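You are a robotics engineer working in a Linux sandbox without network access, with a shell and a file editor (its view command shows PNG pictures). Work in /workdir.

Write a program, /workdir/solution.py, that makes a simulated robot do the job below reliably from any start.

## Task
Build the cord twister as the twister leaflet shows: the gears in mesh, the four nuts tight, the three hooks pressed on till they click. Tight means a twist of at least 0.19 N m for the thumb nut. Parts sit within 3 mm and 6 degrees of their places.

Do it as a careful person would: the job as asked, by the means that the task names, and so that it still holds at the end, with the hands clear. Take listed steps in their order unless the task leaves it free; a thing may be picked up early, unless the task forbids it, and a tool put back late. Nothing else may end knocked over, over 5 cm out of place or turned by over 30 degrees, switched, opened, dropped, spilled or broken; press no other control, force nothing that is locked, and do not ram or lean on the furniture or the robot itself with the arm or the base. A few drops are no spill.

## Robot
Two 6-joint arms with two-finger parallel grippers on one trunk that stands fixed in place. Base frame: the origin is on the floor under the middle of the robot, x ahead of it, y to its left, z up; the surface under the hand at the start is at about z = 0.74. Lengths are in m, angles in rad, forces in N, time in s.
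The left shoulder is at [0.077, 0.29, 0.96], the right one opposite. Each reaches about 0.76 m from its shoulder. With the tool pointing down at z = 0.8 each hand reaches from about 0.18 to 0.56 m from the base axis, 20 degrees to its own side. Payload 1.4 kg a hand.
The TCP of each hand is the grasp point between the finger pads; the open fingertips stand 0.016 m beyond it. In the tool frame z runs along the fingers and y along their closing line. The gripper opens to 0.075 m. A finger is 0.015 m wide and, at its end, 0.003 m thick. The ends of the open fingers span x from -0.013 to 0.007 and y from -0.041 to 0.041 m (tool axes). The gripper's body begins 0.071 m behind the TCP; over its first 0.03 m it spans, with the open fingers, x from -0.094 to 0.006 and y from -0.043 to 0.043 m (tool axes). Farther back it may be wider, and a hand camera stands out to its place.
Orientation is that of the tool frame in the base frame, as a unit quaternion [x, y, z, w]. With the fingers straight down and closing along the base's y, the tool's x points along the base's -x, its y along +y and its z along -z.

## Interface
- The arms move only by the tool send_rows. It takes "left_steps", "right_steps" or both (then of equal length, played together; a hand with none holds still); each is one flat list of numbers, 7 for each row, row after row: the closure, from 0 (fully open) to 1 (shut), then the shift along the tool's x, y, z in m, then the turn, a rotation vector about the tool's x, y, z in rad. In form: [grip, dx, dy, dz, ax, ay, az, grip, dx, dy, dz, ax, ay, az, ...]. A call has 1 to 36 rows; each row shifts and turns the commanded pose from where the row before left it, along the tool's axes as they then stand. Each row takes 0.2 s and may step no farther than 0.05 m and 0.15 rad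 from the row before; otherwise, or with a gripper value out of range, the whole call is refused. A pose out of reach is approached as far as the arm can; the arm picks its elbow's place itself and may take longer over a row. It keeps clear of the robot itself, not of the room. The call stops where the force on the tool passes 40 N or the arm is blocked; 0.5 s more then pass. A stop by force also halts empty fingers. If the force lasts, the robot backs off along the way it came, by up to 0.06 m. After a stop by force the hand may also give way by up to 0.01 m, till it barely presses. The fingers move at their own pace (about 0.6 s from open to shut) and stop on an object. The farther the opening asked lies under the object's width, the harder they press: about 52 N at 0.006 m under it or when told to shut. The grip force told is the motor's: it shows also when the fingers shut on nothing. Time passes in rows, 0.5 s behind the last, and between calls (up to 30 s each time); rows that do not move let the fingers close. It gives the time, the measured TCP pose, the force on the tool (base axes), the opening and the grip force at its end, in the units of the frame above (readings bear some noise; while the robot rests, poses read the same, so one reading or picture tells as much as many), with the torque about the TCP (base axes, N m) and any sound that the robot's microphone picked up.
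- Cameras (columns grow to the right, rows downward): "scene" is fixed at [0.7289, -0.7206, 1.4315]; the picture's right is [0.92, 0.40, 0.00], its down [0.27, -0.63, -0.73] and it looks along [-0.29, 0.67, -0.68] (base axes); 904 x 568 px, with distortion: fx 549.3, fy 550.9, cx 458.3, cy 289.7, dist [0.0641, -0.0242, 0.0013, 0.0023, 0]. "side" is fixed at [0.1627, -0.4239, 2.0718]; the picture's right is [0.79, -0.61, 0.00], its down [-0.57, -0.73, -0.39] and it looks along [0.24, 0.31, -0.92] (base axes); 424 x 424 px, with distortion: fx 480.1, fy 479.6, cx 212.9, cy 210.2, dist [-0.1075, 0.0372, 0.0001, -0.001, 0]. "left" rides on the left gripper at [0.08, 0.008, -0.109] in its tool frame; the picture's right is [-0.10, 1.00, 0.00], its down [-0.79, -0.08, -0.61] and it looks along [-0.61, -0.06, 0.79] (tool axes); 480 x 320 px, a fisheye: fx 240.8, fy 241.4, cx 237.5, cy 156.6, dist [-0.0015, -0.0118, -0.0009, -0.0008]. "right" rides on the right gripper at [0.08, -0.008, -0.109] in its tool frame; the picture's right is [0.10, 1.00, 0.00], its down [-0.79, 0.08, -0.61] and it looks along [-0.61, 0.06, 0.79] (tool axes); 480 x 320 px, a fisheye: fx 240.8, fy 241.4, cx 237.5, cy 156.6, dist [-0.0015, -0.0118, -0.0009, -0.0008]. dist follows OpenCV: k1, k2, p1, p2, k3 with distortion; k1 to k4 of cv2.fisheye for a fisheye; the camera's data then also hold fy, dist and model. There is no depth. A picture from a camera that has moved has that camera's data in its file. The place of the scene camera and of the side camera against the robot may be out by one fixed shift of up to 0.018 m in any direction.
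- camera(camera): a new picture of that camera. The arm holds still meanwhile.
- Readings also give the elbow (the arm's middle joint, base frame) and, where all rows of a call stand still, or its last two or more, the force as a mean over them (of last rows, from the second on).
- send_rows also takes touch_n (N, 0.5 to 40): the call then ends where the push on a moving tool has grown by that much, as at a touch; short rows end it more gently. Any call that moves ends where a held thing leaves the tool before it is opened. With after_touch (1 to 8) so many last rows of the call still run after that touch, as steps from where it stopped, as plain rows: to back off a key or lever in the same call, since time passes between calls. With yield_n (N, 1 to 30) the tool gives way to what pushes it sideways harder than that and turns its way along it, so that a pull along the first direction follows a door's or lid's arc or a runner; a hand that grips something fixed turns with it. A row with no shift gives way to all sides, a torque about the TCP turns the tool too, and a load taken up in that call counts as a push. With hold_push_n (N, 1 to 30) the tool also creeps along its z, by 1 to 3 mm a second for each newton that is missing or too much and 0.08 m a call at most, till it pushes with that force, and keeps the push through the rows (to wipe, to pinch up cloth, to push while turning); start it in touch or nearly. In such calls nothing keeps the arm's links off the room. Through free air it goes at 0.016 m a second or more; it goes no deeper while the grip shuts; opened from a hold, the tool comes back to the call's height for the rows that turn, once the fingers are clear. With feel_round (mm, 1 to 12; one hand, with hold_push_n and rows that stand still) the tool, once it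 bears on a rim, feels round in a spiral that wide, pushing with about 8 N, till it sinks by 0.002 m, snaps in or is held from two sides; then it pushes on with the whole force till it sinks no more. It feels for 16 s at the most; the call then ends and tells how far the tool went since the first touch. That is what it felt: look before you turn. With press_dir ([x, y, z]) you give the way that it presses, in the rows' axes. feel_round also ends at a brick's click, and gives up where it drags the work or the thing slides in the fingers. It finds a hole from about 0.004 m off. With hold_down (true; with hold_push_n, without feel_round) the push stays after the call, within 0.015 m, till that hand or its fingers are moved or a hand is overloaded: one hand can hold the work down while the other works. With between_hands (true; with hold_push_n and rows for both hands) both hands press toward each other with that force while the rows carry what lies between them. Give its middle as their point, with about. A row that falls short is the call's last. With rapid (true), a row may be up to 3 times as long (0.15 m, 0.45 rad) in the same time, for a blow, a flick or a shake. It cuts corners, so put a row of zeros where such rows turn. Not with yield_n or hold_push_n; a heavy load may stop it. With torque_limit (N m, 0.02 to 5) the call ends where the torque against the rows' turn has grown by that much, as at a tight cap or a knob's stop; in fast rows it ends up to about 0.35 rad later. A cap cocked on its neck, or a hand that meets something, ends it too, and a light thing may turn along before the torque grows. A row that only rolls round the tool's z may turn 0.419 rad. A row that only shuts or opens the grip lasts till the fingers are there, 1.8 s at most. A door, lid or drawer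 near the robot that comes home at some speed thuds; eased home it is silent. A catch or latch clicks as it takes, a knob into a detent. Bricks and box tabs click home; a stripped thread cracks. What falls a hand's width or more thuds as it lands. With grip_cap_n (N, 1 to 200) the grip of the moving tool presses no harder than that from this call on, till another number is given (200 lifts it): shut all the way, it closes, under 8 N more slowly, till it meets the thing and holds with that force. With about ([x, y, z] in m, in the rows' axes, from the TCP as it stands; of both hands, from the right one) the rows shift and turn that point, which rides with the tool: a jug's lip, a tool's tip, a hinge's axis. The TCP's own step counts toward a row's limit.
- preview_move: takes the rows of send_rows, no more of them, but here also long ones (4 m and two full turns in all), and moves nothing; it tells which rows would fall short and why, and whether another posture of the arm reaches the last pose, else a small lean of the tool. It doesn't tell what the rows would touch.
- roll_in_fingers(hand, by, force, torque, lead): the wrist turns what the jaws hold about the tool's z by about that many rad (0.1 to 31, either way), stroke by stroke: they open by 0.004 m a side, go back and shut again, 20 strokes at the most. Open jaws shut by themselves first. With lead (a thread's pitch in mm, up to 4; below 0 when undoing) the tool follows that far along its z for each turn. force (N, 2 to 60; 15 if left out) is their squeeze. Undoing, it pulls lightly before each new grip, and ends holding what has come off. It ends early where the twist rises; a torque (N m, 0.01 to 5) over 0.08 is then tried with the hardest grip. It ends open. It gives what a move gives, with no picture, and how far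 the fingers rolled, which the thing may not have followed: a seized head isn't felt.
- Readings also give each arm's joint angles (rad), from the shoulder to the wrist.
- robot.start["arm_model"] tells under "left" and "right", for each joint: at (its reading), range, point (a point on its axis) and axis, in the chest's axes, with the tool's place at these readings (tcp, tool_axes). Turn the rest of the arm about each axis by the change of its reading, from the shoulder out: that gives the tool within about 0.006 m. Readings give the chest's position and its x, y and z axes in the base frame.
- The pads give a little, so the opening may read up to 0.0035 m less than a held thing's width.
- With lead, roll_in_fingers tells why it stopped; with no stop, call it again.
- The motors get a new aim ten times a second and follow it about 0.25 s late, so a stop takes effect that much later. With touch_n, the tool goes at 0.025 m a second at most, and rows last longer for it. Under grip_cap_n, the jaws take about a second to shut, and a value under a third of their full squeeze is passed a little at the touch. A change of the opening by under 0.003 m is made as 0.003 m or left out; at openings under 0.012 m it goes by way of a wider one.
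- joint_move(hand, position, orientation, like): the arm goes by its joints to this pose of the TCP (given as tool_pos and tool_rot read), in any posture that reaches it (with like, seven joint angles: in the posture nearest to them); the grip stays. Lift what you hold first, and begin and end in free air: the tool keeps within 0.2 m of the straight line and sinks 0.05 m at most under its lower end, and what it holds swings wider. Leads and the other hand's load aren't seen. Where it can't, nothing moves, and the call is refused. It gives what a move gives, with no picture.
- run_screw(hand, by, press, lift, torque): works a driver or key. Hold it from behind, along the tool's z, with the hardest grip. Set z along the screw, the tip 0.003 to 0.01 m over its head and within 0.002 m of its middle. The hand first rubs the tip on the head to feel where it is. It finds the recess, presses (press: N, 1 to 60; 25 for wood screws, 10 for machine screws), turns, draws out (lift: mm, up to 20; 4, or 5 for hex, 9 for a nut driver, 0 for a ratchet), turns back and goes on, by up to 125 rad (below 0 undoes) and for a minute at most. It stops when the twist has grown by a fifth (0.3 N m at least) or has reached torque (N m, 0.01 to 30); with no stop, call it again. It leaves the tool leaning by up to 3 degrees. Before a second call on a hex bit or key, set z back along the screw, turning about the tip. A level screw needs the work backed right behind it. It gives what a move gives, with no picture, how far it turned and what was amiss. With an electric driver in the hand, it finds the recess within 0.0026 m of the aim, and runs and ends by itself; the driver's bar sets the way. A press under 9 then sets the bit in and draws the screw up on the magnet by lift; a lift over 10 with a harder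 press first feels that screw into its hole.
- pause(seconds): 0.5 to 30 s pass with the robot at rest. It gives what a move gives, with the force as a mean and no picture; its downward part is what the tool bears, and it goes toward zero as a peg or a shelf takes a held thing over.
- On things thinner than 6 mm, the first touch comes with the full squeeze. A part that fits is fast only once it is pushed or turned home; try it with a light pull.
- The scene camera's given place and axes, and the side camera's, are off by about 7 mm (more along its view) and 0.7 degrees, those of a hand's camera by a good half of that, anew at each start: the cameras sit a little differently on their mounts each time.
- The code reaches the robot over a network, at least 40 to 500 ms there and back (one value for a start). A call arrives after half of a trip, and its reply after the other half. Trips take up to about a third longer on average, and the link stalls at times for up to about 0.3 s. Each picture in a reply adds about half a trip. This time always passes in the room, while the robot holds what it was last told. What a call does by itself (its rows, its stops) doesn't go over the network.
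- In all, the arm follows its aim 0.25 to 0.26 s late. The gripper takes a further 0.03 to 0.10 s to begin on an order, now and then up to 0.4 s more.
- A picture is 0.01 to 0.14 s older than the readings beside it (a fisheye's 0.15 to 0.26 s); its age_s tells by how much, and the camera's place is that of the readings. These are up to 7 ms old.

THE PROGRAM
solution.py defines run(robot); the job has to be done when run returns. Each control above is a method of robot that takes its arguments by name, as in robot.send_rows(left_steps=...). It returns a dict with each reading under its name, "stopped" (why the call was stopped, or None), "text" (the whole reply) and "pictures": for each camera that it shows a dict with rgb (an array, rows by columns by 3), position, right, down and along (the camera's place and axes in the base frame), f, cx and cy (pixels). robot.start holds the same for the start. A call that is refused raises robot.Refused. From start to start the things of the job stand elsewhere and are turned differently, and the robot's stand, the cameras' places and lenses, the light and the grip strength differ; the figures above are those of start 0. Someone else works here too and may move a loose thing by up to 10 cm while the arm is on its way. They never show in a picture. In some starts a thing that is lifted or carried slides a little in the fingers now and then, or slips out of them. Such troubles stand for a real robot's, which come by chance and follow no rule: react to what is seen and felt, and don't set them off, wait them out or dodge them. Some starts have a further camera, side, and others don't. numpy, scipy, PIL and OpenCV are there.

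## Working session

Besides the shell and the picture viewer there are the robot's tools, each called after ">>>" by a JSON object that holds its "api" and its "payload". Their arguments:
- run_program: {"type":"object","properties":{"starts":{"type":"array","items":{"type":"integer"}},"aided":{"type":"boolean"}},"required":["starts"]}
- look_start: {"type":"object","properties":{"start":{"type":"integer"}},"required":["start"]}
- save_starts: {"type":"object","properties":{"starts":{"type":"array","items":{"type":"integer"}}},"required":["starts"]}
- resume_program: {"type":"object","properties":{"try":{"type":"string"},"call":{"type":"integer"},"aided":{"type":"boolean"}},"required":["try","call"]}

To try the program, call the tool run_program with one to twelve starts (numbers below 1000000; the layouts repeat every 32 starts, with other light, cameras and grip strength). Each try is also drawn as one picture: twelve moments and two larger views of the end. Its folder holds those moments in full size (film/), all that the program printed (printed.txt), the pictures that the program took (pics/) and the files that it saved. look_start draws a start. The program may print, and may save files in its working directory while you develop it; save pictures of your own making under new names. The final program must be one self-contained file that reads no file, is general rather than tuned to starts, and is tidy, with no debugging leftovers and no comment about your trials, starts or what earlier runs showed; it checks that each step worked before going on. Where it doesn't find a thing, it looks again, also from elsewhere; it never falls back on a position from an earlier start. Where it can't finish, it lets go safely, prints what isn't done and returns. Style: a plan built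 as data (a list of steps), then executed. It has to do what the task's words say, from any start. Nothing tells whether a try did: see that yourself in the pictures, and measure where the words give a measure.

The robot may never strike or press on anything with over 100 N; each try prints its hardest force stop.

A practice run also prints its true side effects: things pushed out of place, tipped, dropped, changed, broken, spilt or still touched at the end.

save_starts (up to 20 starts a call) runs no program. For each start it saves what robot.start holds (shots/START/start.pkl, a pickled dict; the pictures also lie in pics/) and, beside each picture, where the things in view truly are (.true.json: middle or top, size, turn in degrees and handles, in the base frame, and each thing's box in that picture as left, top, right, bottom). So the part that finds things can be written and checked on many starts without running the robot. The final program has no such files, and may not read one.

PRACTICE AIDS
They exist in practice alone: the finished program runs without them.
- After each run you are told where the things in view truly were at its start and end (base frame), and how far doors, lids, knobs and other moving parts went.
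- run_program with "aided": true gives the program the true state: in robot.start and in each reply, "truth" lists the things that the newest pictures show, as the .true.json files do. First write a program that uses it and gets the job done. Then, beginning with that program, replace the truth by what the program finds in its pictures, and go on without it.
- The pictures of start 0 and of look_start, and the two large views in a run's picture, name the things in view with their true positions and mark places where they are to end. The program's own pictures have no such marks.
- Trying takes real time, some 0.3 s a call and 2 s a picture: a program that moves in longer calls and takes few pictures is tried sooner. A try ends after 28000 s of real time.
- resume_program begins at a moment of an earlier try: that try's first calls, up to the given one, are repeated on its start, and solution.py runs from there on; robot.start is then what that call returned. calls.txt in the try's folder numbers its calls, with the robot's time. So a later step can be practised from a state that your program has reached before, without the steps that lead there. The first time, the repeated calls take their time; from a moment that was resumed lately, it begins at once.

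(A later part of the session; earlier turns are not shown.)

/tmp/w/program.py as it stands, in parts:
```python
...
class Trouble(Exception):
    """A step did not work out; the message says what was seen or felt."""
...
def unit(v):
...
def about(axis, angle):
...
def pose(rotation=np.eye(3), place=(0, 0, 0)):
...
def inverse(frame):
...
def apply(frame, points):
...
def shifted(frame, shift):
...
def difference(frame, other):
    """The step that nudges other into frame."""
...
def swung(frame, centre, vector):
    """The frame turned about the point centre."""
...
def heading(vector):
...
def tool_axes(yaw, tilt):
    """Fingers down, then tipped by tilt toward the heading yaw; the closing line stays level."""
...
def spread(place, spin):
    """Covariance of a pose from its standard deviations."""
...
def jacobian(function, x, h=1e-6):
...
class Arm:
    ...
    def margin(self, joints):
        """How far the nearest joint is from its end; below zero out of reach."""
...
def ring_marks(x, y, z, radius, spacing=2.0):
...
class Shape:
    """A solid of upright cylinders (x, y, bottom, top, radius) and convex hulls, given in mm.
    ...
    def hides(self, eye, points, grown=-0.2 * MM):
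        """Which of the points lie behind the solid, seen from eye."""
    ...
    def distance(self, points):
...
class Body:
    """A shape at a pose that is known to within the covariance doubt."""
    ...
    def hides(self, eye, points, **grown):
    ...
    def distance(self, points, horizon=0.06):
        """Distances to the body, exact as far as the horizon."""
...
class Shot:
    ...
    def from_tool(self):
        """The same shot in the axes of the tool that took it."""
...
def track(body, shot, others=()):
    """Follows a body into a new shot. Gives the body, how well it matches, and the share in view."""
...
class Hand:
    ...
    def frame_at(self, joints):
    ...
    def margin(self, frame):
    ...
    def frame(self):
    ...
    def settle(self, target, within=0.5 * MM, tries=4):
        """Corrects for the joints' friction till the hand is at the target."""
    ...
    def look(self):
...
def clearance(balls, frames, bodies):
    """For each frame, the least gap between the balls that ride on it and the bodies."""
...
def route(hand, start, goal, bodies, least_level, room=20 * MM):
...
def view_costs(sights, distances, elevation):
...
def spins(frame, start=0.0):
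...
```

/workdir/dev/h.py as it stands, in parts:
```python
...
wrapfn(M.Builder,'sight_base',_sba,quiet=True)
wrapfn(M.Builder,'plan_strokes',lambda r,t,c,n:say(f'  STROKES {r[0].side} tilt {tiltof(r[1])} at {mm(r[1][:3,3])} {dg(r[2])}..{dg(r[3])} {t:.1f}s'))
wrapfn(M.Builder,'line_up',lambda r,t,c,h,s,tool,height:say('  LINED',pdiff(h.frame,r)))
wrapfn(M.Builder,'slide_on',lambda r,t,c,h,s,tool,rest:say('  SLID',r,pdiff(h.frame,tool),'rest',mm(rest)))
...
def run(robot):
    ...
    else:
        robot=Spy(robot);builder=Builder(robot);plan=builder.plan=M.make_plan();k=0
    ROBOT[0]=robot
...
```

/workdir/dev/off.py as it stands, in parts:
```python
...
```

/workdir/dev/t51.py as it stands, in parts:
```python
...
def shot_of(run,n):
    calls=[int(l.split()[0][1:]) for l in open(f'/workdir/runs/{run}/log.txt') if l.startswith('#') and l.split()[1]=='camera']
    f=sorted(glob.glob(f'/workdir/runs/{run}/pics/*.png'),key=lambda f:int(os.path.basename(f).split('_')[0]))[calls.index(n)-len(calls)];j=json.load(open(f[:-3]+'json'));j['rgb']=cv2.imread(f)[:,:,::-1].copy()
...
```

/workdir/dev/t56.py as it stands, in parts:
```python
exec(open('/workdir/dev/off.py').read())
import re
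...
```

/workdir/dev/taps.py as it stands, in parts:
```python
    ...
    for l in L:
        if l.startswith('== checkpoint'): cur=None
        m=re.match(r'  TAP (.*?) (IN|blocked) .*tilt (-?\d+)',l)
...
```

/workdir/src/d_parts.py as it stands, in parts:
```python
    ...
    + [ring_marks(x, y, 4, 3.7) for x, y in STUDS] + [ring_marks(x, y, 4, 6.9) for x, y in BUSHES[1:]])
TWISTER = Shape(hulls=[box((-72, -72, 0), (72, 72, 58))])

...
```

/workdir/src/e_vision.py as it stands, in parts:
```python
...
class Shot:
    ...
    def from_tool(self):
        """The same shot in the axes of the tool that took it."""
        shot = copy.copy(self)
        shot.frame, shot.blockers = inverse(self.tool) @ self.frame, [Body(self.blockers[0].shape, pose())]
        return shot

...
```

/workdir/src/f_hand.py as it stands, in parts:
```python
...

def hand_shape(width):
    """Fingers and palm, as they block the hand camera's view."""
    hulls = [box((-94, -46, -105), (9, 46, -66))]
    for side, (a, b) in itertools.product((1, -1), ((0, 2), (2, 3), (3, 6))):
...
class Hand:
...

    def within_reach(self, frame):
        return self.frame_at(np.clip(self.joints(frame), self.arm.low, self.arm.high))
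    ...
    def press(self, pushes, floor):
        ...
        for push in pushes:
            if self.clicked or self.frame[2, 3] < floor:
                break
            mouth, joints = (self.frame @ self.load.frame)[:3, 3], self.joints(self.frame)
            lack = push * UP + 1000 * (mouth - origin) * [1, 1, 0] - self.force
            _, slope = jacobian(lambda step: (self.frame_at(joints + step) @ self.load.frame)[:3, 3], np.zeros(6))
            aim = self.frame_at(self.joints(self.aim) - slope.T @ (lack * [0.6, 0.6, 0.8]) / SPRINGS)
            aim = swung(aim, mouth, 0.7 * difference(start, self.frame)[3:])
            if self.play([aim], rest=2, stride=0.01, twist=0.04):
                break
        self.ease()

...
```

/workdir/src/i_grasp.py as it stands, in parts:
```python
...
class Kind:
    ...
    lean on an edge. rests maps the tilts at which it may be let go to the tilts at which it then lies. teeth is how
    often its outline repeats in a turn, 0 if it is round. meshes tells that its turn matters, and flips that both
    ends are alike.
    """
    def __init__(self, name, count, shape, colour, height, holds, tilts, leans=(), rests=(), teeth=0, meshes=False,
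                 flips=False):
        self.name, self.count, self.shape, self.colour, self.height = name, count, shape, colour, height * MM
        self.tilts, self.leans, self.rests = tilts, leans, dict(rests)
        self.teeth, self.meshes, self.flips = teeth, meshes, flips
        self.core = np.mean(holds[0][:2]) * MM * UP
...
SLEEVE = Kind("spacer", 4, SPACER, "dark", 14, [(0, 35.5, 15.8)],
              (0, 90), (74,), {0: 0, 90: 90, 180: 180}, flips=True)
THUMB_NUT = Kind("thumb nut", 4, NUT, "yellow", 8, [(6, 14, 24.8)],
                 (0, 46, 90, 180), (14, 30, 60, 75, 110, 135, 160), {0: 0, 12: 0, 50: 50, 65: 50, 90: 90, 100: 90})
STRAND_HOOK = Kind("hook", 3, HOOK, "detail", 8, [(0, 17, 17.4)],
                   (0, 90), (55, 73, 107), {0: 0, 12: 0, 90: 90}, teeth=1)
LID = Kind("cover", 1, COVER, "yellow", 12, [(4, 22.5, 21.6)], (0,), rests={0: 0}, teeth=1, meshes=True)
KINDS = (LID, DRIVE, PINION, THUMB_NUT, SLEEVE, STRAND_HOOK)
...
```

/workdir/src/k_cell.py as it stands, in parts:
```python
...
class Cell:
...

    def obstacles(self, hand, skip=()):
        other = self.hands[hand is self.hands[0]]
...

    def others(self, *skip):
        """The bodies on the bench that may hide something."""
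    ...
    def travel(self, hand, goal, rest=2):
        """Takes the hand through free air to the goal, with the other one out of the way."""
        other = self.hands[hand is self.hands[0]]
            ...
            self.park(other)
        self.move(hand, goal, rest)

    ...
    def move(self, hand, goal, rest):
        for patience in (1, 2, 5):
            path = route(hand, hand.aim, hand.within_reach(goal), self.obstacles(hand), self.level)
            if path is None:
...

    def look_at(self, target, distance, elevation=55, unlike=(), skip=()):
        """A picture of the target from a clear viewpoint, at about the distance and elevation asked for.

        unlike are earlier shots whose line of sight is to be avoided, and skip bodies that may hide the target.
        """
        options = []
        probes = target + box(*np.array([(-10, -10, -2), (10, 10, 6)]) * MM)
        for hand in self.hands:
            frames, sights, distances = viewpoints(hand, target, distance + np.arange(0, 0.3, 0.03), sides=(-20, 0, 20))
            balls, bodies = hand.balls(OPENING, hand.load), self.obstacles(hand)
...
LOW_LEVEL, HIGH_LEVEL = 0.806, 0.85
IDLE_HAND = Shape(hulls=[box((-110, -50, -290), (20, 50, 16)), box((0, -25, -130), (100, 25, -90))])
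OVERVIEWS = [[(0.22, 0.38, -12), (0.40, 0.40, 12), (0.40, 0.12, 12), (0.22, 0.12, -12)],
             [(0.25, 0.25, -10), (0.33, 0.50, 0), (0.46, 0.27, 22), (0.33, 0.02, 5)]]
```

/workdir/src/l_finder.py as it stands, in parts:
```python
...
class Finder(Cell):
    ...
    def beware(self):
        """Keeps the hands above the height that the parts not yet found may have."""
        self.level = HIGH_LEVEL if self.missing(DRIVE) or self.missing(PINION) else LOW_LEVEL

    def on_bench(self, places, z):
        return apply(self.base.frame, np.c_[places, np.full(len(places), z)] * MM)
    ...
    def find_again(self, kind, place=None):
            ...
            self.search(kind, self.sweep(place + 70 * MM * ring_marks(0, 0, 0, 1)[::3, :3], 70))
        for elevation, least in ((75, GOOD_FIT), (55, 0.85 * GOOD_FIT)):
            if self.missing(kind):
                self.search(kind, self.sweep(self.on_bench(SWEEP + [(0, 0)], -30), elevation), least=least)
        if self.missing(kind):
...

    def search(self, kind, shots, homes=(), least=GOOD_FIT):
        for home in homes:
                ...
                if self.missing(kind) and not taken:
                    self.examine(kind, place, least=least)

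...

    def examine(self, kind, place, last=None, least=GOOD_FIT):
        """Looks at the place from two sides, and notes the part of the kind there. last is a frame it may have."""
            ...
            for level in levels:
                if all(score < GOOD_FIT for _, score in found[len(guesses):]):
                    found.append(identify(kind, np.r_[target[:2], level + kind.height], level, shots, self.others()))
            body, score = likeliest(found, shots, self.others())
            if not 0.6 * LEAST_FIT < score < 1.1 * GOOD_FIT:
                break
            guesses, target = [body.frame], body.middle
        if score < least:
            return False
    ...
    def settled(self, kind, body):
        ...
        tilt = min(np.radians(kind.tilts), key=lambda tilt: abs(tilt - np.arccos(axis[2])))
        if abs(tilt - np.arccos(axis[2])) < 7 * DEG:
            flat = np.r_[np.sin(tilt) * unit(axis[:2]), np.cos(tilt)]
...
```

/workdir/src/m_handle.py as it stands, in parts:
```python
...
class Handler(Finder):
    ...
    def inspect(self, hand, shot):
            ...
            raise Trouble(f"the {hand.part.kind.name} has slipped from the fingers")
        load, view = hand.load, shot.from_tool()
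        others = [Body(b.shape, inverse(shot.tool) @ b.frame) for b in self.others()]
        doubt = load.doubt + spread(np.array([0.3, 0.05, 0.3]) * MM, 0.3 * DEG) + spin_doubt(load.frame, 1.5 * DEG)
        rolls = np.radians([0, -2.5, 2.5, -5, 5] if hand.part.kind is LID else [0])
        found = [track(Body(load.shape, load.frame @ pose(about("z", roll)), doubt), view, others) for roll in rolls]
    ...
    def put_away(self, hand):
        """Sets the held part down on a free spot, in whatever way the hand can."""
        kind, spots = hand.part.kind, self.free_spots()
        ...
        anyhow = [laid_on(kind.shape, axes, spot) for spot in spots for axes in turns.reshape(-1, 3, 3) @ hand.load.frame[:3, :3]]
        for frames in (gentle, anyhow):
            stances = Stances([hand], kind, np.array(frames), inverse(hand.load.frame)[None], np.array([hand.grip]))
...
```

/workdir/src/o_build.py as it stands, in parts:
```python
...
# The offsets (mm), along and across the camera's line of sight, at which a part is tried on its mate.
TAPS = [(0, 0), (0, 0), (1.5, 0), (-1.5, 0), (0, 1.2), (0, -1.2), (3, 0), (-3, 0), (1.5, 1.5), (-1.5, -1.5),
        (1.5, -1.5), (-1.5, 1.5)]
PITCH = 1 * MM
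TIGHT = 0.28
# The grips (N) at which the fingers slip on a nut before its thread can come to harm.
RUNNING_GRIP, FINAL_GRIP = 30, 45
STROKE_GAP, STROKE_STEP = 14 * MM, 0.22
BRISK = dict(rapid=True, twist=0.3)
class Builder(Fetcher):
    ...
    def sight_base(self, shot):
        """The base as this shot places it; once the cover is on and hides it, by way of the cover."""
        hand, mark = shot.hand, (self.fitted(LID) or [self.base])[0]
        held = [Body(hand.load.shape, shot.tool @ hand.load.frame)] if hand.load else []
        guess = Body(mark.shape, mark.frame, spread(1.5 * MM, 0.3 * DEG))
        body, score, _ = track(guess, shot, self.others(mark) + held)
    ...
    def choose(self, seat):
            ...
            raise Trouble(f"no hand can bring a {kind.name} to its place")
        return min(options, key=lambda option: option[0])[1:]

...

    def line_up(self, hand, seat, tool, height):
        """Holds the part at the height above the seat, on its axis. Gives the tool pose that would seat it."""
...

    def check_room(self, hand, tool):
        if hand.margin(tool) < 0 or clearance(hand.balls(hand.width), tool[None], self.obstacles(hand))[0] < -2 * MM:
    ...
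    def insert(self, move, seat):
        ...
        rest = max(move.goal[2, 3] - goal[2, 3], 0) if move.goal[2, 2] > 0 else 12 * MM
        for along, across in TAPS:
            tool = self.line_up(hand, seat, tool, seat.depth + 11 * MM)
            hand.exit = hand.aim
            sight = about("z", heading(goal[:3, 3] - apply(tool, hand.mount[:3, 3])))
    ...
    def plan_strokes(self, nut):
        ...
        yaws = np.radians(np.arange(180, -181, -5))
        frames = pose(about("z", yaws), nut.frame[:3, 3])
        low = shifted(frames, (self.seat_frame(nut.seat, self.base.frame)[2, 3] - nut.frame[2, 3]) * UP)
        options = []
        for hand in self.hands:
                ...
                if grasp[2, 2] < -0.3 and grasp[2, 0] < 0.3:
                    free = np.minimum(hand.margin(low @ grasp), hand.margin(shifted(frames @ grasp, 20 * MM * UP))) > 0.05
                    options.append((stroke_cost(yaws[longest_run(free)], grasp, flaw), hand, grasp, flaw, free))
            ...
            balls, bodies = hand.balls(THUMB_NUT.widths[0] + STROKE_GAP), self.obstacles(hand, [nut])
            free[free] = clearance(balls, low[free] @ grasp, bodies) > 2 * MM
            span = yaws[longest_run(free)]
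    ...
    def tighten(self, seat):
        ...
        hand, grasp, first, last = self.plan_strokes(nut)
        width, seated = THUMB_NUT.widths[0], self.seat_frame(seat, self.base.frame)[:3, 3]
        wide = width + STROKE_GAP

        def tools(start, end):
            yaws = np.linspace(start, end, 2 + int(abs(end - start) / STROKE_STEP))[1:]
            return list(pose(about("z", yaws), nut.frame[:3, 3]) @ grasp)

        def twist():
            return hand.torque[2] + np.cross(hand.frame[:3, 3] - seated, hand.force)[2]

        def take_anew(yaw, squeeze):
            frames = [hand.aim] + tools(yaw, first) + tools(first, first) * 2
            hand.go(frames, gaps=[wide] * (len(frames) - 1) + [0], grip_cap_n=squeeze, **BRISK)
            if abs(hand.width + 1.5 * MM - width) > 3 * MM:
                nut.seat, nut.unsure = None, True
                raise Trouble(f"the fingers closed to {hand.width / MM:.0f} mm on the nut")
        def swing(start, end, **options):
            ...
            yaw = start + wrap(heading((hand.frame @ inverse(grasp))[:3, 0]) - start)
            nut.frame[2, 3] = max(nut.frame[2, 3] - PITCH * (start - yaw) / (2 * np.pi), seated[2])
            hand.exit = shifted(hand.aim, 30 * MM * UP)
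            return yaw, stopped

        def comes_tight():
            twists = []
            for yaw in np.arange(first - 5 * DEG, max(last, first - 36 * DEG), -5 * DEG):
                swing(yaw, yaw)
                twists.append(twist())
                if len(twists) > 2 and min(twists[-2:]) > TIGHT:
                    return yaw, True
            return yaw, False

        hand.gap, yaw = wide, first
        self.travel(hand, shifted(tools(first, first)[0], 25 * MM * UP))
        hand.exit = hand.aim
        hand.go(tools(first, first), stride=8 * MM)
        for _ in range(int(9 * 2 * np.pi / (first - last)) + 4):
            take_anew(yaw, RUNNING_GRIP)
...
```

```bash
cd /workdir; cat > dev/t58.py <<'E'
exec(open('/workdir/dev/off.py').read())
import re
STUD_END=Shape([(0,0,41,54.3,2.9)],marks=[ring_marks(0,0,54.3,2.6)]);SHAFT_END=Shape([(0,0,41,51,3.7)],marks=[ring_marks(0,0,52.5,2.3)])
k=0
for run,cps in (('034_start44',(12,16,18,20,22)),('034_start49',(12,14,20)),('034_start46',(12,14)),('034_start42',(20,21))):
    L=open(f'/workdir/runs/{run}/log.txt').read()
    for cp in cps:
        seg=L.split(f'== checkpoint {cp} ')[1].split('== checkpoint')[0];B=undump(f'/workdir/runs/{run}/cp_{cp}.pkl');seat=B.plan[0][2]
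        ns=[int(m) for m in re.findall(r'INSPECT ov(\d+) [^\n]*\n  SIGHT',seg)];out=[]
        for j,n in enumerate(ns[:4]):
            load,kind,shot,others,T=undump(f'/workdir/runs/{run}/ins/{n:03d}.pkl')
            shot.hand.load=load;base=B.sight_base(shot)
            sh=STUD_END if kind is THUMB_NUT else SHAFT_END;held=[Body(load.shape,shot.tool@load.frame)]
            g=Body(sh,base.frame@pose(place=seat.place*[1,1,0]),spread([.001,.001,.0004],.001))
            b,sc,share=M.track(g,shot,held);d=(b.frame[:3,3]-g.frame[:3,3])@about('z',heading(g.middle-shot.eye))
            out.append(f'{mm(d)} {sc:.2f}')
            if j==0:
                im=draw(shot,[g,b],6,held,centre=b.middle+.008*UP,half=25,gamma=.8);cv2.putText(im,f'{run[-2:]}:{cp}',(3,14),0,.5,(0,255,255));cv2.imwrite(f'/tmp/w/s{k:02d}.jpg',im);k+=1
        print(run[-2:],cp,kind.name[-4:],' '.join(out))
E
rm -f /tmp/w/s*.jpg; python dev/t58.py; python mont.py 6 260 /tmp/w/s*.jpg
```

```text
44 12  nut [-0.1  0.1 -0.1] 0.60 [ 0.  0. -0.] 0.44 [-0.2  0.  -0.1] 0.53 [-0.  0. -0.] 0.58
44 16  nut [ 0.2 -1.3  0. ] 0.59 [-0.3 -1.2 -0. ] 0.47
44 18  nut [ 0.1 -0.2  0. ] 0.43 [ 0.  -0.1 -0. ] 0.37 [-0.1 -0.3 -0. ] 0.41 [ 0.1 -0.5  0. ] 0.47
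44 20 hook [-0.  -0.1  0. ] 0.03
44 22 hook [0. 0. 0.] 0.00 [0. 0. 0.] 0.00 [0. 0. 0.] 0.00 [0. 0. 0.] 0.00
49 12  nut [ 0.2 -0.4  0. ] 0.40 [-0.3 -0.2 -0.1] 0.47 [-0.4 -0.4 -0.1] 0.47 [-0.4 -0.4 -0.1] 0.44
49 14  nut [0.  0.6 0. ] 0.33 [-0.6 -0.8 -0.2] 0.38
49 20 hook [-0.  -1.5 -0.1] 0.60 [-0.1 -1.7 -0.1] 0.45 [-0.1 -1.6 -0.1] 0.42 [-0.1 -1.6 -0.1] 0.32
46 12  nut [ 0.3 -0.3  0.1] 0.55 [-0.4 -0.2 -0.1] 0.45 [ 0.  -0.3 -0. ] 0.40 [ 0.2 -0.3  0.1] 0.49
46 14  nut [-0.   0.2 -0. ] 0.36 [-0.3 -0.6 -0.1] 0.48
42 20 hook [0. 0. 0.] 0.00 [0. 0. 0.] 0.00 [0. 0. 0.] 0.00 [0. 0. 0.] 0.00
42 21 hook [-0.1 -0.5  0.1] 0.79 [-0.3 -0.3  0.2] 0.78 [-0.1 -0.4  0.1] 0.77
```

View /workdir/v/m.png

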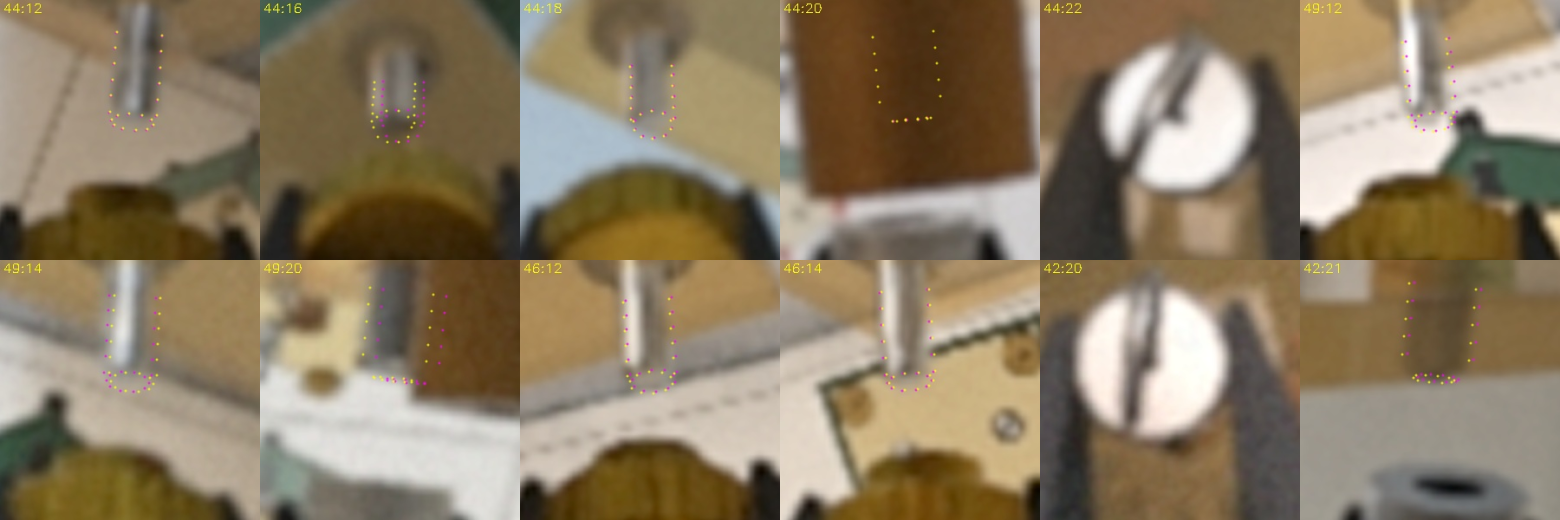

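```bash
cd /workdir; cat > /tmp/e2.py <<'E'
exec(open('/workdir/dev/ed.py').read())
# --- press law
cut('f','''            lack = push * UP + 1000''','''            aim = swung(aim, mouth''','''            _, slope = jacobian(lambda step: (self.frame_at(joints + step) @ self.load.frame)[:3, 3], np.zeros(6))
            give, aside = slope.T / SPRINGS[:, None], 0.6 * self.force * [1, 1, 0]
            aside = aside / max(1, np.linalg.norm(slope @ give @ aside) / (2 * MM))
            aim = self.frame_at(self.joints(self.aim) + give @ (aside - 0.8 * (push - self.force[2]) * UP))
            aim = shifted(aim, 0.4 * (origin - mouth) * [1, 1, 0])
''')
sub('f','''            if self.clicked or self.frame[2, 3] < floor:
                break
            mouth, joints = (self.frame @ self.load.frame)[:3, 3], self.joints(self.frame)
''','''            mouth, joints = (self.frame @ self.load.frame)[:3, 3], self.joints(self.frame)
            if self.clicked or self.frame[2, 3] < floor or np.linalg.norm((mouth - origin)[:2]) > 6 * MM:
                break
''')
# --- shots in the holder's axes
sub('e','''        """The same shot in the axes of the tool that took it."""
        shot = copy.copy(self)
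        shot.frame, shot.blockers = inverse(self.tool) @ self.frame, [Body(self.blockers[0].shape, pose())]
        return shot''','''        """The same shot in the axes of its tool."""
        shot, back = copy.copy(self), inverse(self.tool)
        shot.frame, shot.blockers = back @ self.frame, [Body(b.shape, back @ b.frame) for b in self.blockers]
        return shot''')
sub('f','''    def within_reach(self, frame):''','''    def bodies(self):
        """Bodies around the hand and its forearm as they stand."""
        wrist, elbow = apply(self.aim, -self.arm.reach), np.array(self.reply[self.side + "_elbow"])
        limb = Shape(hulls=[np.vstack([box(end / MM - 50, end / MM + 50) for end in (wrist, elbow)])])
        return [Body(IDLE_HAND, self.aim), Body(limb, pose())]

    def held(self):
        """The load as a body in the room, if there is one."""
        return [Body(self.load.shape, self.frame @ self.load.frame)] if self.load else []

    def within_reach(self, frame):''')
sub('f','''

def hand_shape(width):''','''IDLE_HAND = Shape(hulls=[box((-110, -50, -290), (20, 50, 16)), box((0, -25, -130), (100, 25, -90))])


def hand_shape(width):''')
sub('k','''IDLE_HAND = Shape(hulls=[box((-110, -50, -290), (20, 50, 16)), box((0, -25, -130), (100, 25, -90))])
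''','')
cut('k','''    def obstacles(self, hand, skip=()):''','''    def others(self''','''    def partner(self, hand):
        return self.hands[hand is self.hands[0]]

    def obstacles(self, hand, skip=()):
        """What the hand has to keep clear of once its partner is out of the way."""
        other = self.partner(hand)
        idle = other.bodies() + other.held() if other.part else [Body(IDLE_HAND, self.rest_pose(other))]
        return [b for b in self.fixtures + self.parts if not any(b is s for s in skip)] + idle

''')
cut('k','''        """Takes the hand through free air to the goal''','''        self.move(hand, goal, rest)''','''        """Takes the hand through free air to the goal, with its partner out of the way unless that holds a part."""
        other = self.partner(hand)
        if not other.part and np.linalg.norm(difference(other.aim, self.rest_pose(other))[:3]) > 0.02:
            self.park(other)
''')
sub('k','''            path = route(hand, hand.aim, hand.within_reach(goal), self.obstacles(hand), self.level)''',
'''            bodies = self.fixtures + self.parts + self.partner(hand).bodies() + self.partner(hand).held()
            path = route(hand, hand.aim, hand.within_reach(goal), bodies, self.level)''')
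cut('k','''    def look_at(self, target''','''

LOW_LEVEL''','''    def look_at(self, target, distance, elevation=55, unlike=(), apart=40, skip=()):
        """A picture of the target by a free hand, from a clear viewpoint at about the distance and elevation.

        Its line of sight is to be apart by so many degrees from those of the shots unlike. skip may hide the target.
        """
        options = []
        probes = target + box(*np.array([(-10, -10, -2), (10, 10, 6)]) * MM)
        screens = [b for b in self.others(*skip) if b.distance(target[None], 0.1)[0] < 0.1]
        screens += [Body(hand_shape(hand.width), hand.frame) for hand in self.hands if hand.part]
        for hand in [hand for hand in self.hands if not hand.part]:
            frames, sights, distances = viewpoints(hand, target, distance + np.arange(0, 0.3, 0.03), sides=(-20, 0, 20))
            balls, bodies = hand.balls(OPENING), self.obstacles(hand)
            room = 45 * MM if self.partner(hand).part else 18 * MM
            cost = view_costs(sights, distances, elevation * DEG)
            cost += 0.15 * abs(hand.joints(frames) - hand.joints(hand.aim)).sum(1)
            for shot in unlike:
                cost += 0.075 * np.maximum(apart - np.arccos(np.clip(sights @ unit(target - shot.eye), -1, 1)) / DEG, 0)
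            order = np.argsort(np.where(lowest_point(balls, frames) > self.level, cost, np.inf))[:900]
            free = (k for piece in np.array_split(order, 15) if len(piece) for k in piece[np.minimum(
                clearance(balls, frames[piece], bodies) - 18 * MM, clearance(balls, frames[piece], bodies[-3:]) - room) > 0])
            for k in itertools.islice(free, 60):
                hidden = np.any([b.hides(target - distances[k] * sights[k], probes) for b in screens], 0)
                options.append((cost[k] + 6 * np.mean(hidden), hand, frames[k]))
                if not np.any(hidden):
                    break
        if not options:
            raise Trouble("no camera can be brought to look there")
        _, hand, frame = min(options, key=lambda option: option[0])
        return self.look_from(hand, frame)
''')
E
python /tmp/e2.py; grep -n "IDLE_HAND" src/*.py | cut -c1-140
```

```text
src/f_hand.py:15:IDLE_HAND = Shape(hulls=[box((-110, -50, -290), (20, 50, 16)), box((0, -25, -130), (100, 25, -90))])
src/f_hand.py:107:        return [Body(IDLE_HAND, self.aim), Body(limb, pose())]
src/k_cell.py:20:        idle = other.bodies() + other.held() if other.part else [Body(IDLE_HAND, self.rest_pose(other))]
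```

```bash
cd /workdir; cat > /tmp/e3.py <<'E'
exec(open('/workdir/dev/ed.py').read())
sub('k','''            room = 45 * MM if self.partner(hand).part else 18 * MM
''','''            room = (30 if self.partner(hand).part else 18) * MM
''')
cut('k','''            free = (k for piece''','''            for k in itertools.islice''','''            free = (k for piece in np.array_split(order, 15) if len(piece)
                    for k in piece[clearance(balls, frames[piece], bodies) > room])
''')
# --- per-kind proof
sub('i','''often its outline repeats in a turn, 0 if it is round. meshes tells that its turn matters, and flips that both
    ends are alike.''','''often its outline repeats in a turn, 0 if it is round. meshes tells that its turn matters, and flips that both
    ends are alike. proof is how well its outline has to fit the pictures.''')
sub('i','''                 flips=False):''','''                 flips=False, proof=0.43):''')
sub('i','''        self.teeth, self.meshes, self.flips = teeth, meshes, flips''','''        self.teeth, self.meshes, self.flips, self.proof = teeth, meshes, flips, proof''')
sub('i','''{0: 0, 90: 90, 180: 180}, flips=True)''','''{0: 0, 90: 90, 180: 180}, flips=True, proof=0.56)''')
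sub('i','''(14, 30, 60, 75, 110, 135, 160), {0: 0, 12: 0, 50: 50, 65: 50, 90: 90, 100: 90})''','''(14, 30, 60, 75, 110, 135, 160), {0: 0, 12: 0, 50: 50, 65: 50, 90: 90, 100: 90},
                 proof=0.55)''')
sub('i','''rests={0: 0}, teeth=1, meshes=True)''','''teeth=1, meshes=True, proof=0.55)''')
sub('l','''        for elevation, least in ((75, GOOD_FIT), (55, 0.85 * GOOD_FIT)):''','''        for elevation, strict in ((75, 1), (55, 0.85)):''')
sub('l','''-30), elevation), least=least)''','''-30), elevation), strict=strict)''')
sub('l','''homes=(), least=GOOD_FIT):''','''homes=(), strict=1):''')
sub('l','''self.examine(kind, place, least=least)''','''self.examine(kind, place, strict=strict)''')
sub('l','''last=None, least=GOOD_FIT):''','''last=None, strict=1):''')
sub('l','''if all(score < GOOD_FIT for''','''if all(score < kind.proof for''')
sub('l','''score < 1.1 * GOOD_FIT:''','''score < 1.1 * kind.proof:''')
sub('l','''        if score < least:''','''        if score < strict * kind.proof:''')
# --- inspect: nothing to learn from a plate seen edge-on
sub('m','''        load, view = hand.load, shot.from_tool()
''','''        load, view = hand.load, shot.from_tool()
        if hand.part.kind is LID and abs(unit(load.frame[:3, 3] - view.eye) @ load.frame[:3, 2]) < 0.15:
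            return
''')
cut('m','''        """Sets the held part down on a free spot''','''        for frames in (gentle, anyhow):''','''        """Sets the held part down on a free spot, in whatever way the hand can. The cover goes back to its rails."""
        kind, spots = hand.part.kind, self.free_spots()
        gentle = [frame for spot in spots for frame in resting_frames(kind, spot)[0]]
        turns = about("z", np.radians(np.arange(0, 360, 20))) @ tool_axes(0, np.radians([[0], [25], [50]]))
        attitudes_in_hand = turns.reshape(-1, 3, 3) @ hand.load.frame[:3, :3]
        anyhow = [laid_on(kind.shape, axes, spot) for spot in spots for axes in attitudes_in_hand]
        if kind is LID:
            gentle, anyhow = [hand.part.frame], spins(self.base.frame @ pose(place=RAILS.middle * [1, 1, 0] + RAILS.high * UP))
''')
# --- builder
cut('o','''        hand, mark = shot.hand''','''        guess = Body(mark.shape''','''        mark, held = (self.fitted(LID) or [self.base])[0], [body for hand in self.hands for body in hand.held()]
''')
cut('o','''    def line_up(self''','''    def check_room(''','''    def sight_seat(self, seat, shot):
        """The base as this shot places it at the seat; for a hook, that is by the end of its shaft."""
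        base = self.sight_base(shot).frame
        if seat.kind is STRAND_HOOK:
            shaft = Body(SHAFT_END, base @ pose(place=seat.place * [1, 1, 0]), spread(np.array([1, 1, 0.4]) * MM, 0.1 * DEG))
            screens = self.fitted(LID) + [body for hand in self.hands for body in hand.held()]
            found, score, share = track(shaft, shot, screens)
            if score > GOOD_FIT and share > 0.7:
                return shifted(base, found.middle - shaft.middle)
        return base

    def cross_check(self, hand, seat, base, shot):
        """Corrects the held part's pose by the partner's shot. base is where the hand's own camera has the base."""
        load = hand.load
        shot.blockers.append(Body(hand_shape(hand.width), hand.frame))
        shot.tool = shot.blockers[-1].frame = self.sight_seat(seat, shot) @ inverse(base) @ hand.frame
        depth = np.r_[3 * MM * unit(load.middle - hand.mount[:3, 3]), 0, 0, 0]
        load.doubt = load.doubt + np.outer(depth, depth) + spread(0.3 * MM + 0.015 * load.shape.radius, 0.7 * DEG)
        self.inspect(hand, shot)

    def line_up(self, hand, seat, tool, height, watched):
        """Holds the part at the height above the seat, on its axis. Gives the tool pose that would seat it.

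        One camera hardly tells how far away things are; if the part is watched, the partner's looks on from the side.
        """
        kind = seat.kind
        for _ in range(4):
            shot = hand.look()
            self.inspect(hand, shot)
            if kind is PINION:
                self.gauge(self.fitted(DRIVE)[0], self.fitted(DRIVE)[0].seat, shot, 0)
            base = self.sight_seat(seat, shot)
            if watched:
                self.cross_check(hand, seat, base, self.partner(hand).look())
            tool = carried(tool, tool @ hand.load.frame, self.seat_frame(seat, base), kind.teeth * kind.meshes)
            self.check_room(hand, shifted(tool, min(seat.depth, 12 * MM) * UP))
            miss = difference(shifted(tool, height * UP), hand.frame)
            hand.settle(shifted(tool, height * UP), 1.5 * MM, 2)
            if np.linalg.norm(miss[:3]) < 5 * MM and np.linalg.norm(miss[3:]) < 2 * DEG:
                break
        return tool

    def watch(self, hand, seat):
        """Brings the partner's camera to look at the seat from the side. Tells whether it got there."""
        target = apply(self.base.frame, seat.place + (seat.depth + 6 * MM) * UP)
        eye = apply(hand.frame, hand.mount[:3, 3])
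        try:
            self.travel(*self.viewpoint(target, 0.19 + seat.kind.shape.radius, 40, [eye], 75), rest=3)
        except Trouble:
            return False
        return True

''')
sub('o','''        for along, across in TAPS:
            tool = self.line_up(hand, seat, tool, seat.depth + 11 * MM)
''','''        watched = False
        for count, (along, across) in enumerate(TAPS):
            if count == (kind is not LID):
                watched = self.watch(hand, seat)
            tool = self.line_up(hand, seat, tool, seat.depth + 11 * MM, watched)
''')
cut('o','''TAPS = [''','''PITCH =''','''TAPS = [(0, 0), (0, 0), (0, 0), (1.2, 0), (-1.2, 0), (0, 1.2), (0, -1.2), (2.5, 0), (-2.5, 0), (1.5, 1.5), (-1.5, -1.5),
        (1.5, -1.5), (-1.5, 1.5)]
''')
sub('d','''TWISTER = ''','''SHAFT_END = Shape([(0, 0, 41, 51, 3.7)], marks=[ring_marks(0, 0, 52.5, 2.3)])
TWISTER = ''')
# look_at = viewpoint + look
sub('k','''    def look_at(self, target, distance, elevation=55, unlike=(), apart=40, skip=()):
        """A picture of the target by a free hand, from a clear viewpoint at about the distance and elevation.

        Its line of sight is to be apart by so many degrees from those of the shots unlike. skip may hide the target.
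        """''','''    def look_at(self, target, distance, elevation=55, unlike=(), skip=()):
        """A picture of the target, from another side than the shots unlike."""
        return self.look_from(*self.viewpoint(target, distance, elevation, [shot.eye for shot in unlike], 40, skip))

    def viewpoint(self, target, distance, elevation, eyes, apart, skip=()):
        """A free hand and its pose for a clear view of the target, at about the distance and elevation.

        The line of sight is to be apart by so many degrees from those of the eyes. The bodies skip may hide the target.
        """''')
sub('k','''            for shot in unlike:
                cost += 0.075 * np.maximum(apart - np.arccos(np.clip(sights @ unit(target - shot.eye), -1, 1)) / DEG, 0)''','''            for eye in eyes:
                cost += 0.075 * np.maximum(apart - np.arccos(np.clip(sights @ unit(target - eye), -1, 1)) / DEG, 0)''')
sub('k','''        _, hand, frame = min(options, key=lambda option: option[0])
        return self.look_from(hand, frame)''','''        return min(options, key=lambda option: option[0])[1:]''')
# --- tightening at one height, on the sighted axis
sub('o','''        frames = pose(about("z", yaws), nut.frame[:3, 3])
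        low = shifted(frames, (self.seat_frame(nut.seat, self.base.frame)[2, 3] - nut.frame[2, 3]) * UP)
''','''        frames = pose(about("z", yaws), apply(self.base.frame, nut.seat.place + STROKE_LIFT * UP))
''')
sub('o','''np.minimum(hand.margin(low @ grasp), hand.margin(shifted(frames @ grasp, 20 * MM * UP))) > 0.05''','''np.minimum(hand.margin(frames @ grasp), hand.margin(shifted(frames @ grasp, 25 * MM * UP))) > 0.05''')
sub('o','''clearance(balls, low[free] @ grasp, bodies) > 2 * MM''','''clearance(balls, frames[free] @ grasp, bodies) > 4 * MM''')
sub('o','''STROKE_GAP, STROKE_STEP = 14 * MM, 0.22''','''STROKE_GAP, STROKE_LIFT, STROKE_STEP = 14 * MM, 2.5 * MM, 0.22''')
sub('o','''PITCH = 1 * MM
''','')
sub('o','''        width, seated = THUMB_NUT.widths[0], self.seat_frame(seat, self.base.frame)[:3, 3]
''','''        width, centre = THUMB_NUT.widths[0], apply(self.base.frame, seat.place + STROKE_LIFT * UP)
''')
sub('o','''pose(about("z", yaws), nut.frame[:3, 3]) @ grasp)''','''pose(about("z", yaws), centre) @ grasp)''')
sub('o','''hand.frame[:3, 3] - seated, hand.force''','''hand.frame[:3, 3] - centre, hand.force''')
sub('o','''grip_cap_n=squeeze, **BRISK)
''','''grip_cap_n=squeeze, **BRISK)
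            hand.exit = shifted(hand.aim, 30 * MM * UP)
''')
sub('o','''            nut.frame[2, 3] = max(nut.frame[2, 3] - PITCH * (start - yaw) / (2 * np.pi), seated[2])
''','')
cut('o','''        def comes_tight():''','''        for _ in range(int(9''','''        def comes_tight():
            for yaw in np.arange(first - 5 * DEG, max(last, first - 61 * DEG), -5 * DEG):
                swing(yaw, yaw)
                firm.append(twist() > TIGHT and yaw < first - 6 * DEG)
                if sum(firm[-2:]) == 2 or sum(firm) > 3:
                    return yaw, True
            return yaw, False

        hand.gap, yaw, firm = wide, (first + last) / 2, []
        shot = self.look_from(hand, shifted(tools(yaw, yaw)[0], 25 * MM * UP))
        centre = apply(self.sight_base(shot).frame, seat.place + STROKE_LIFT * UP)
        hand.exit = hand.aim
        hand.go(tools(yaw, yaw), stride=8 * MM)
''')
E
python /tmp/e3.py; python dev/chk.py; sed -n '/def tighten/,/^def longest/p' src/o_build.py | tail -32
```

```text
undefined {}
unused []
self.x undefined set()
attrs unused set()
long [1264, 1661, 1820, 2345] lines 2373
            return yaw, stopped

        def comes_tight():
            for yaw in np.arange(first - 5 * DEG, max(last, first - 61 * DEG), -5 * DEG):
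                swing(yaw, yaw)
                firm.append(twist() > TIGHT and yaw < first - 6 * DEG)
                if sum(firm[-2:]) == 2 or sum(firm) > 3:
                    return yaw, True
            return yaw, False

        hand.gap, yaw, firm = wide, (first + last) / 2, []
        shot = self.look_from(hand, shifted(tools(yaw, yaw)[0], 25 * MM * UP))
        centre = apply(self.sight_base(shot).frame, seat.place + STROKE_LIFT * UP)
        hand.exit = hand.aim
        hand.go(tools(yaw, yaw), stride=8 * MM)
        for _ in range(int(9 * 2 * np.pi / (first - last)) + 4):
            take_anew(yaw, RUNNING_GRIP)
            yaw, stopped = swing(first, last, torque_limit=0.2, **BRISK)
            if stopped or twist() > 0.6 * TIGHT:
                take_anew(yaw, FINAL_GRIP)
                yaw, tight = comes_tight()
                if tight:
                    break
        else:
            raise Trouble("the nut does not come tight")
        hand.set_gap(wide, rest=1, grip_cap_n=200)
        hand.withdraw()
        if not self.is_seated(nut, seat, [hand.look()], 0):
            raise Trouble("the nut binds before it is down")


def longest_run(flags):
```

```bash
cd /workdir; python - <<'E'
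exec(open('/workdir/dev/ed.py').read())
sub('o',' and yaw < first - 6 * DEG)',')')
sub('l','''        if abs(tilt - np.arccos(axis[2])) < 7 * DEG:''','''        if abs(tilt - np.arccos(axis[2])) < min(7 * DEG, 4 * MM / kind.shape.radius):''')
sub('dev/h.py',"lambda r,t,c,h,s,tool,height:say('  LINED'","lambda r,t,c,h,s,tool,height,w:say('  LINED'")
sub('dev/h.py',"""wrapfn(M.Builder,'plan_strokes'""","""def _wa(r,t,c,h,s):
    o=c.partner(h);e=apply(o.frame,o.mount[:3,3]);e1=apply(h.frame,h.mount[:3,3]);m=h.held()[0].middle;NOTE.append('W' if r else 'noW')
    say(f'  WATCH {r} {t:.1f}s dist {mm(np.linalg.norm(m-e),0)} elev {dg(np.arcsin(unit(e-m)[2]),0)} apart {dg(np.arccos(unit(e-m)@unit(e1-m)),0)}')
wrapfn(M.Builder,'watch',_wa)
wrapfn(M.Builder,'cross_check',before=lambda c,h,s,b,shot:(os.makedirs('cc',exist_ok=True),dump((c,h.side,s,b,shot),f'cc/{len(TRACKS):03d}.pkl'),say('  CROSS')))
wrapfn(M.Builder,'sight_seat',lambda r,t,c,s,shot:s.kind is STRAND_HOOK and say('  SHAFT',pdiff(r,_sb[0])),quiet=True)
wrapfn(M.Builder,'plan_strokes'""")
sub('dev/h.py',"plan=builder.plan=M.make_plan();k=0","plan=builder.plan=[s for s in M.make_plan() if not globals().get('SKIP',lambda n:False)(s[0])];k=0")
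E
cat > solution.py <<'E'
LIMIT=2200
SKIP=lambda n:n.startswith('tighten') and n[-1]!='41'[START%2]
exec(open('/workdir/dev/h.py').read())
E
cat dev/mock.py; cat dev/t45.py
```

```text
exec(open('/workdir/dev/off.py').read())
import truthlib
def mock(i):
    st,T=truthlib.load(i);cell=Builder(type('r',(),{'start':st}))
    cv=np.array([t for t in T if t['name']=='gear cover'][0]['centre'])
    cell.set_base(Body(BASE,pose(place=[cv[0]-.035,cv[1]+.224,PLATE_LEVEL])))
    cell.fixtures[-1]=Body(LEAFLET,cell.base.frame@pose(place=LEAFLET_PLACE))
    for h in cell.hands: h.command=h.reading=cell.rest_pose(h)
    for t in T:
        k=KINDS_BY[t['name']];R=about('z',np.radians(t['yaw']+(90 if k is LID else 0)))@about('y',np.radians(t['tilt']))
        F=pose(R,np.array(t['centre'])-R@k.shape.middle)
        p=Part(k,F,spread(.001,.01))
        if t['tilt']>3:
            low=apply(F,k.shape.skin)[:,2].min();lv=min((TABLE_LEVEL,MAT_LEVEL,.786),key=lambda v:abs(v-low))
            if abs(lv-low)<.0045: p.frame=shifted(F,UP*(lv-low))
        cell.parts.append(p)
    cell.beware()
    return cell
def tilt(T): return int(round(np.degrees(np.arctan2(-T[2,0],-T[2,2]))))
def local(cell,p): return mm(apply(inverse(cell.base.frame),p.middle),0)[:2].astype(int).tolist()
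def pickable(cell,p):
    axes=p.frame[:3,:3];level=np.arctan2(-axes[2,1],-axes[2,0]) if abs(axes[2,2])<.99 else 0.
    try: s=Stances(cell.hands,p.kind,spins(p.frame,level),p.kind.grasps,p.kind.widths)
    except Exception as e: return None
    c=s.cost+p.kind.flaws[s.grasp];o=np.argsort(c)
    for ch in np.array_split(o,1+len(o)//200):
        if len(ch): s.check(ch,lambda h:cell.obstacles(h,[p]))
        c=np.where(s.checked,s.cost+p.kind.flaws[s.grasp],np.inf)
        if np.isfinite(c).any(): return round(c.min(),1),tilt(s.tools[c.argmin()])
    return None
exec(open('/workdir/dev/mock.py').read())
for i in map(int,sys.argv[1:]):
    cell=mock(i);o=[]
    for p in cell.parts:
        r=pickable(cell,p)
        if r is None or r[0]>3: o.append(f'{p.kind.name[-4:]}{local(cell,p)} t{round(dg(np.arccos(p.frame[2,2])))} d{min(np.hypot(*(p.middle-h.arm.root)[:2]) for h in cell.hands)*100:.0f} {r}')
    print(i,mm(cell.base.frame[:2,3],0).astype(int).tolist(),' | '.join(o),flush=True)
```

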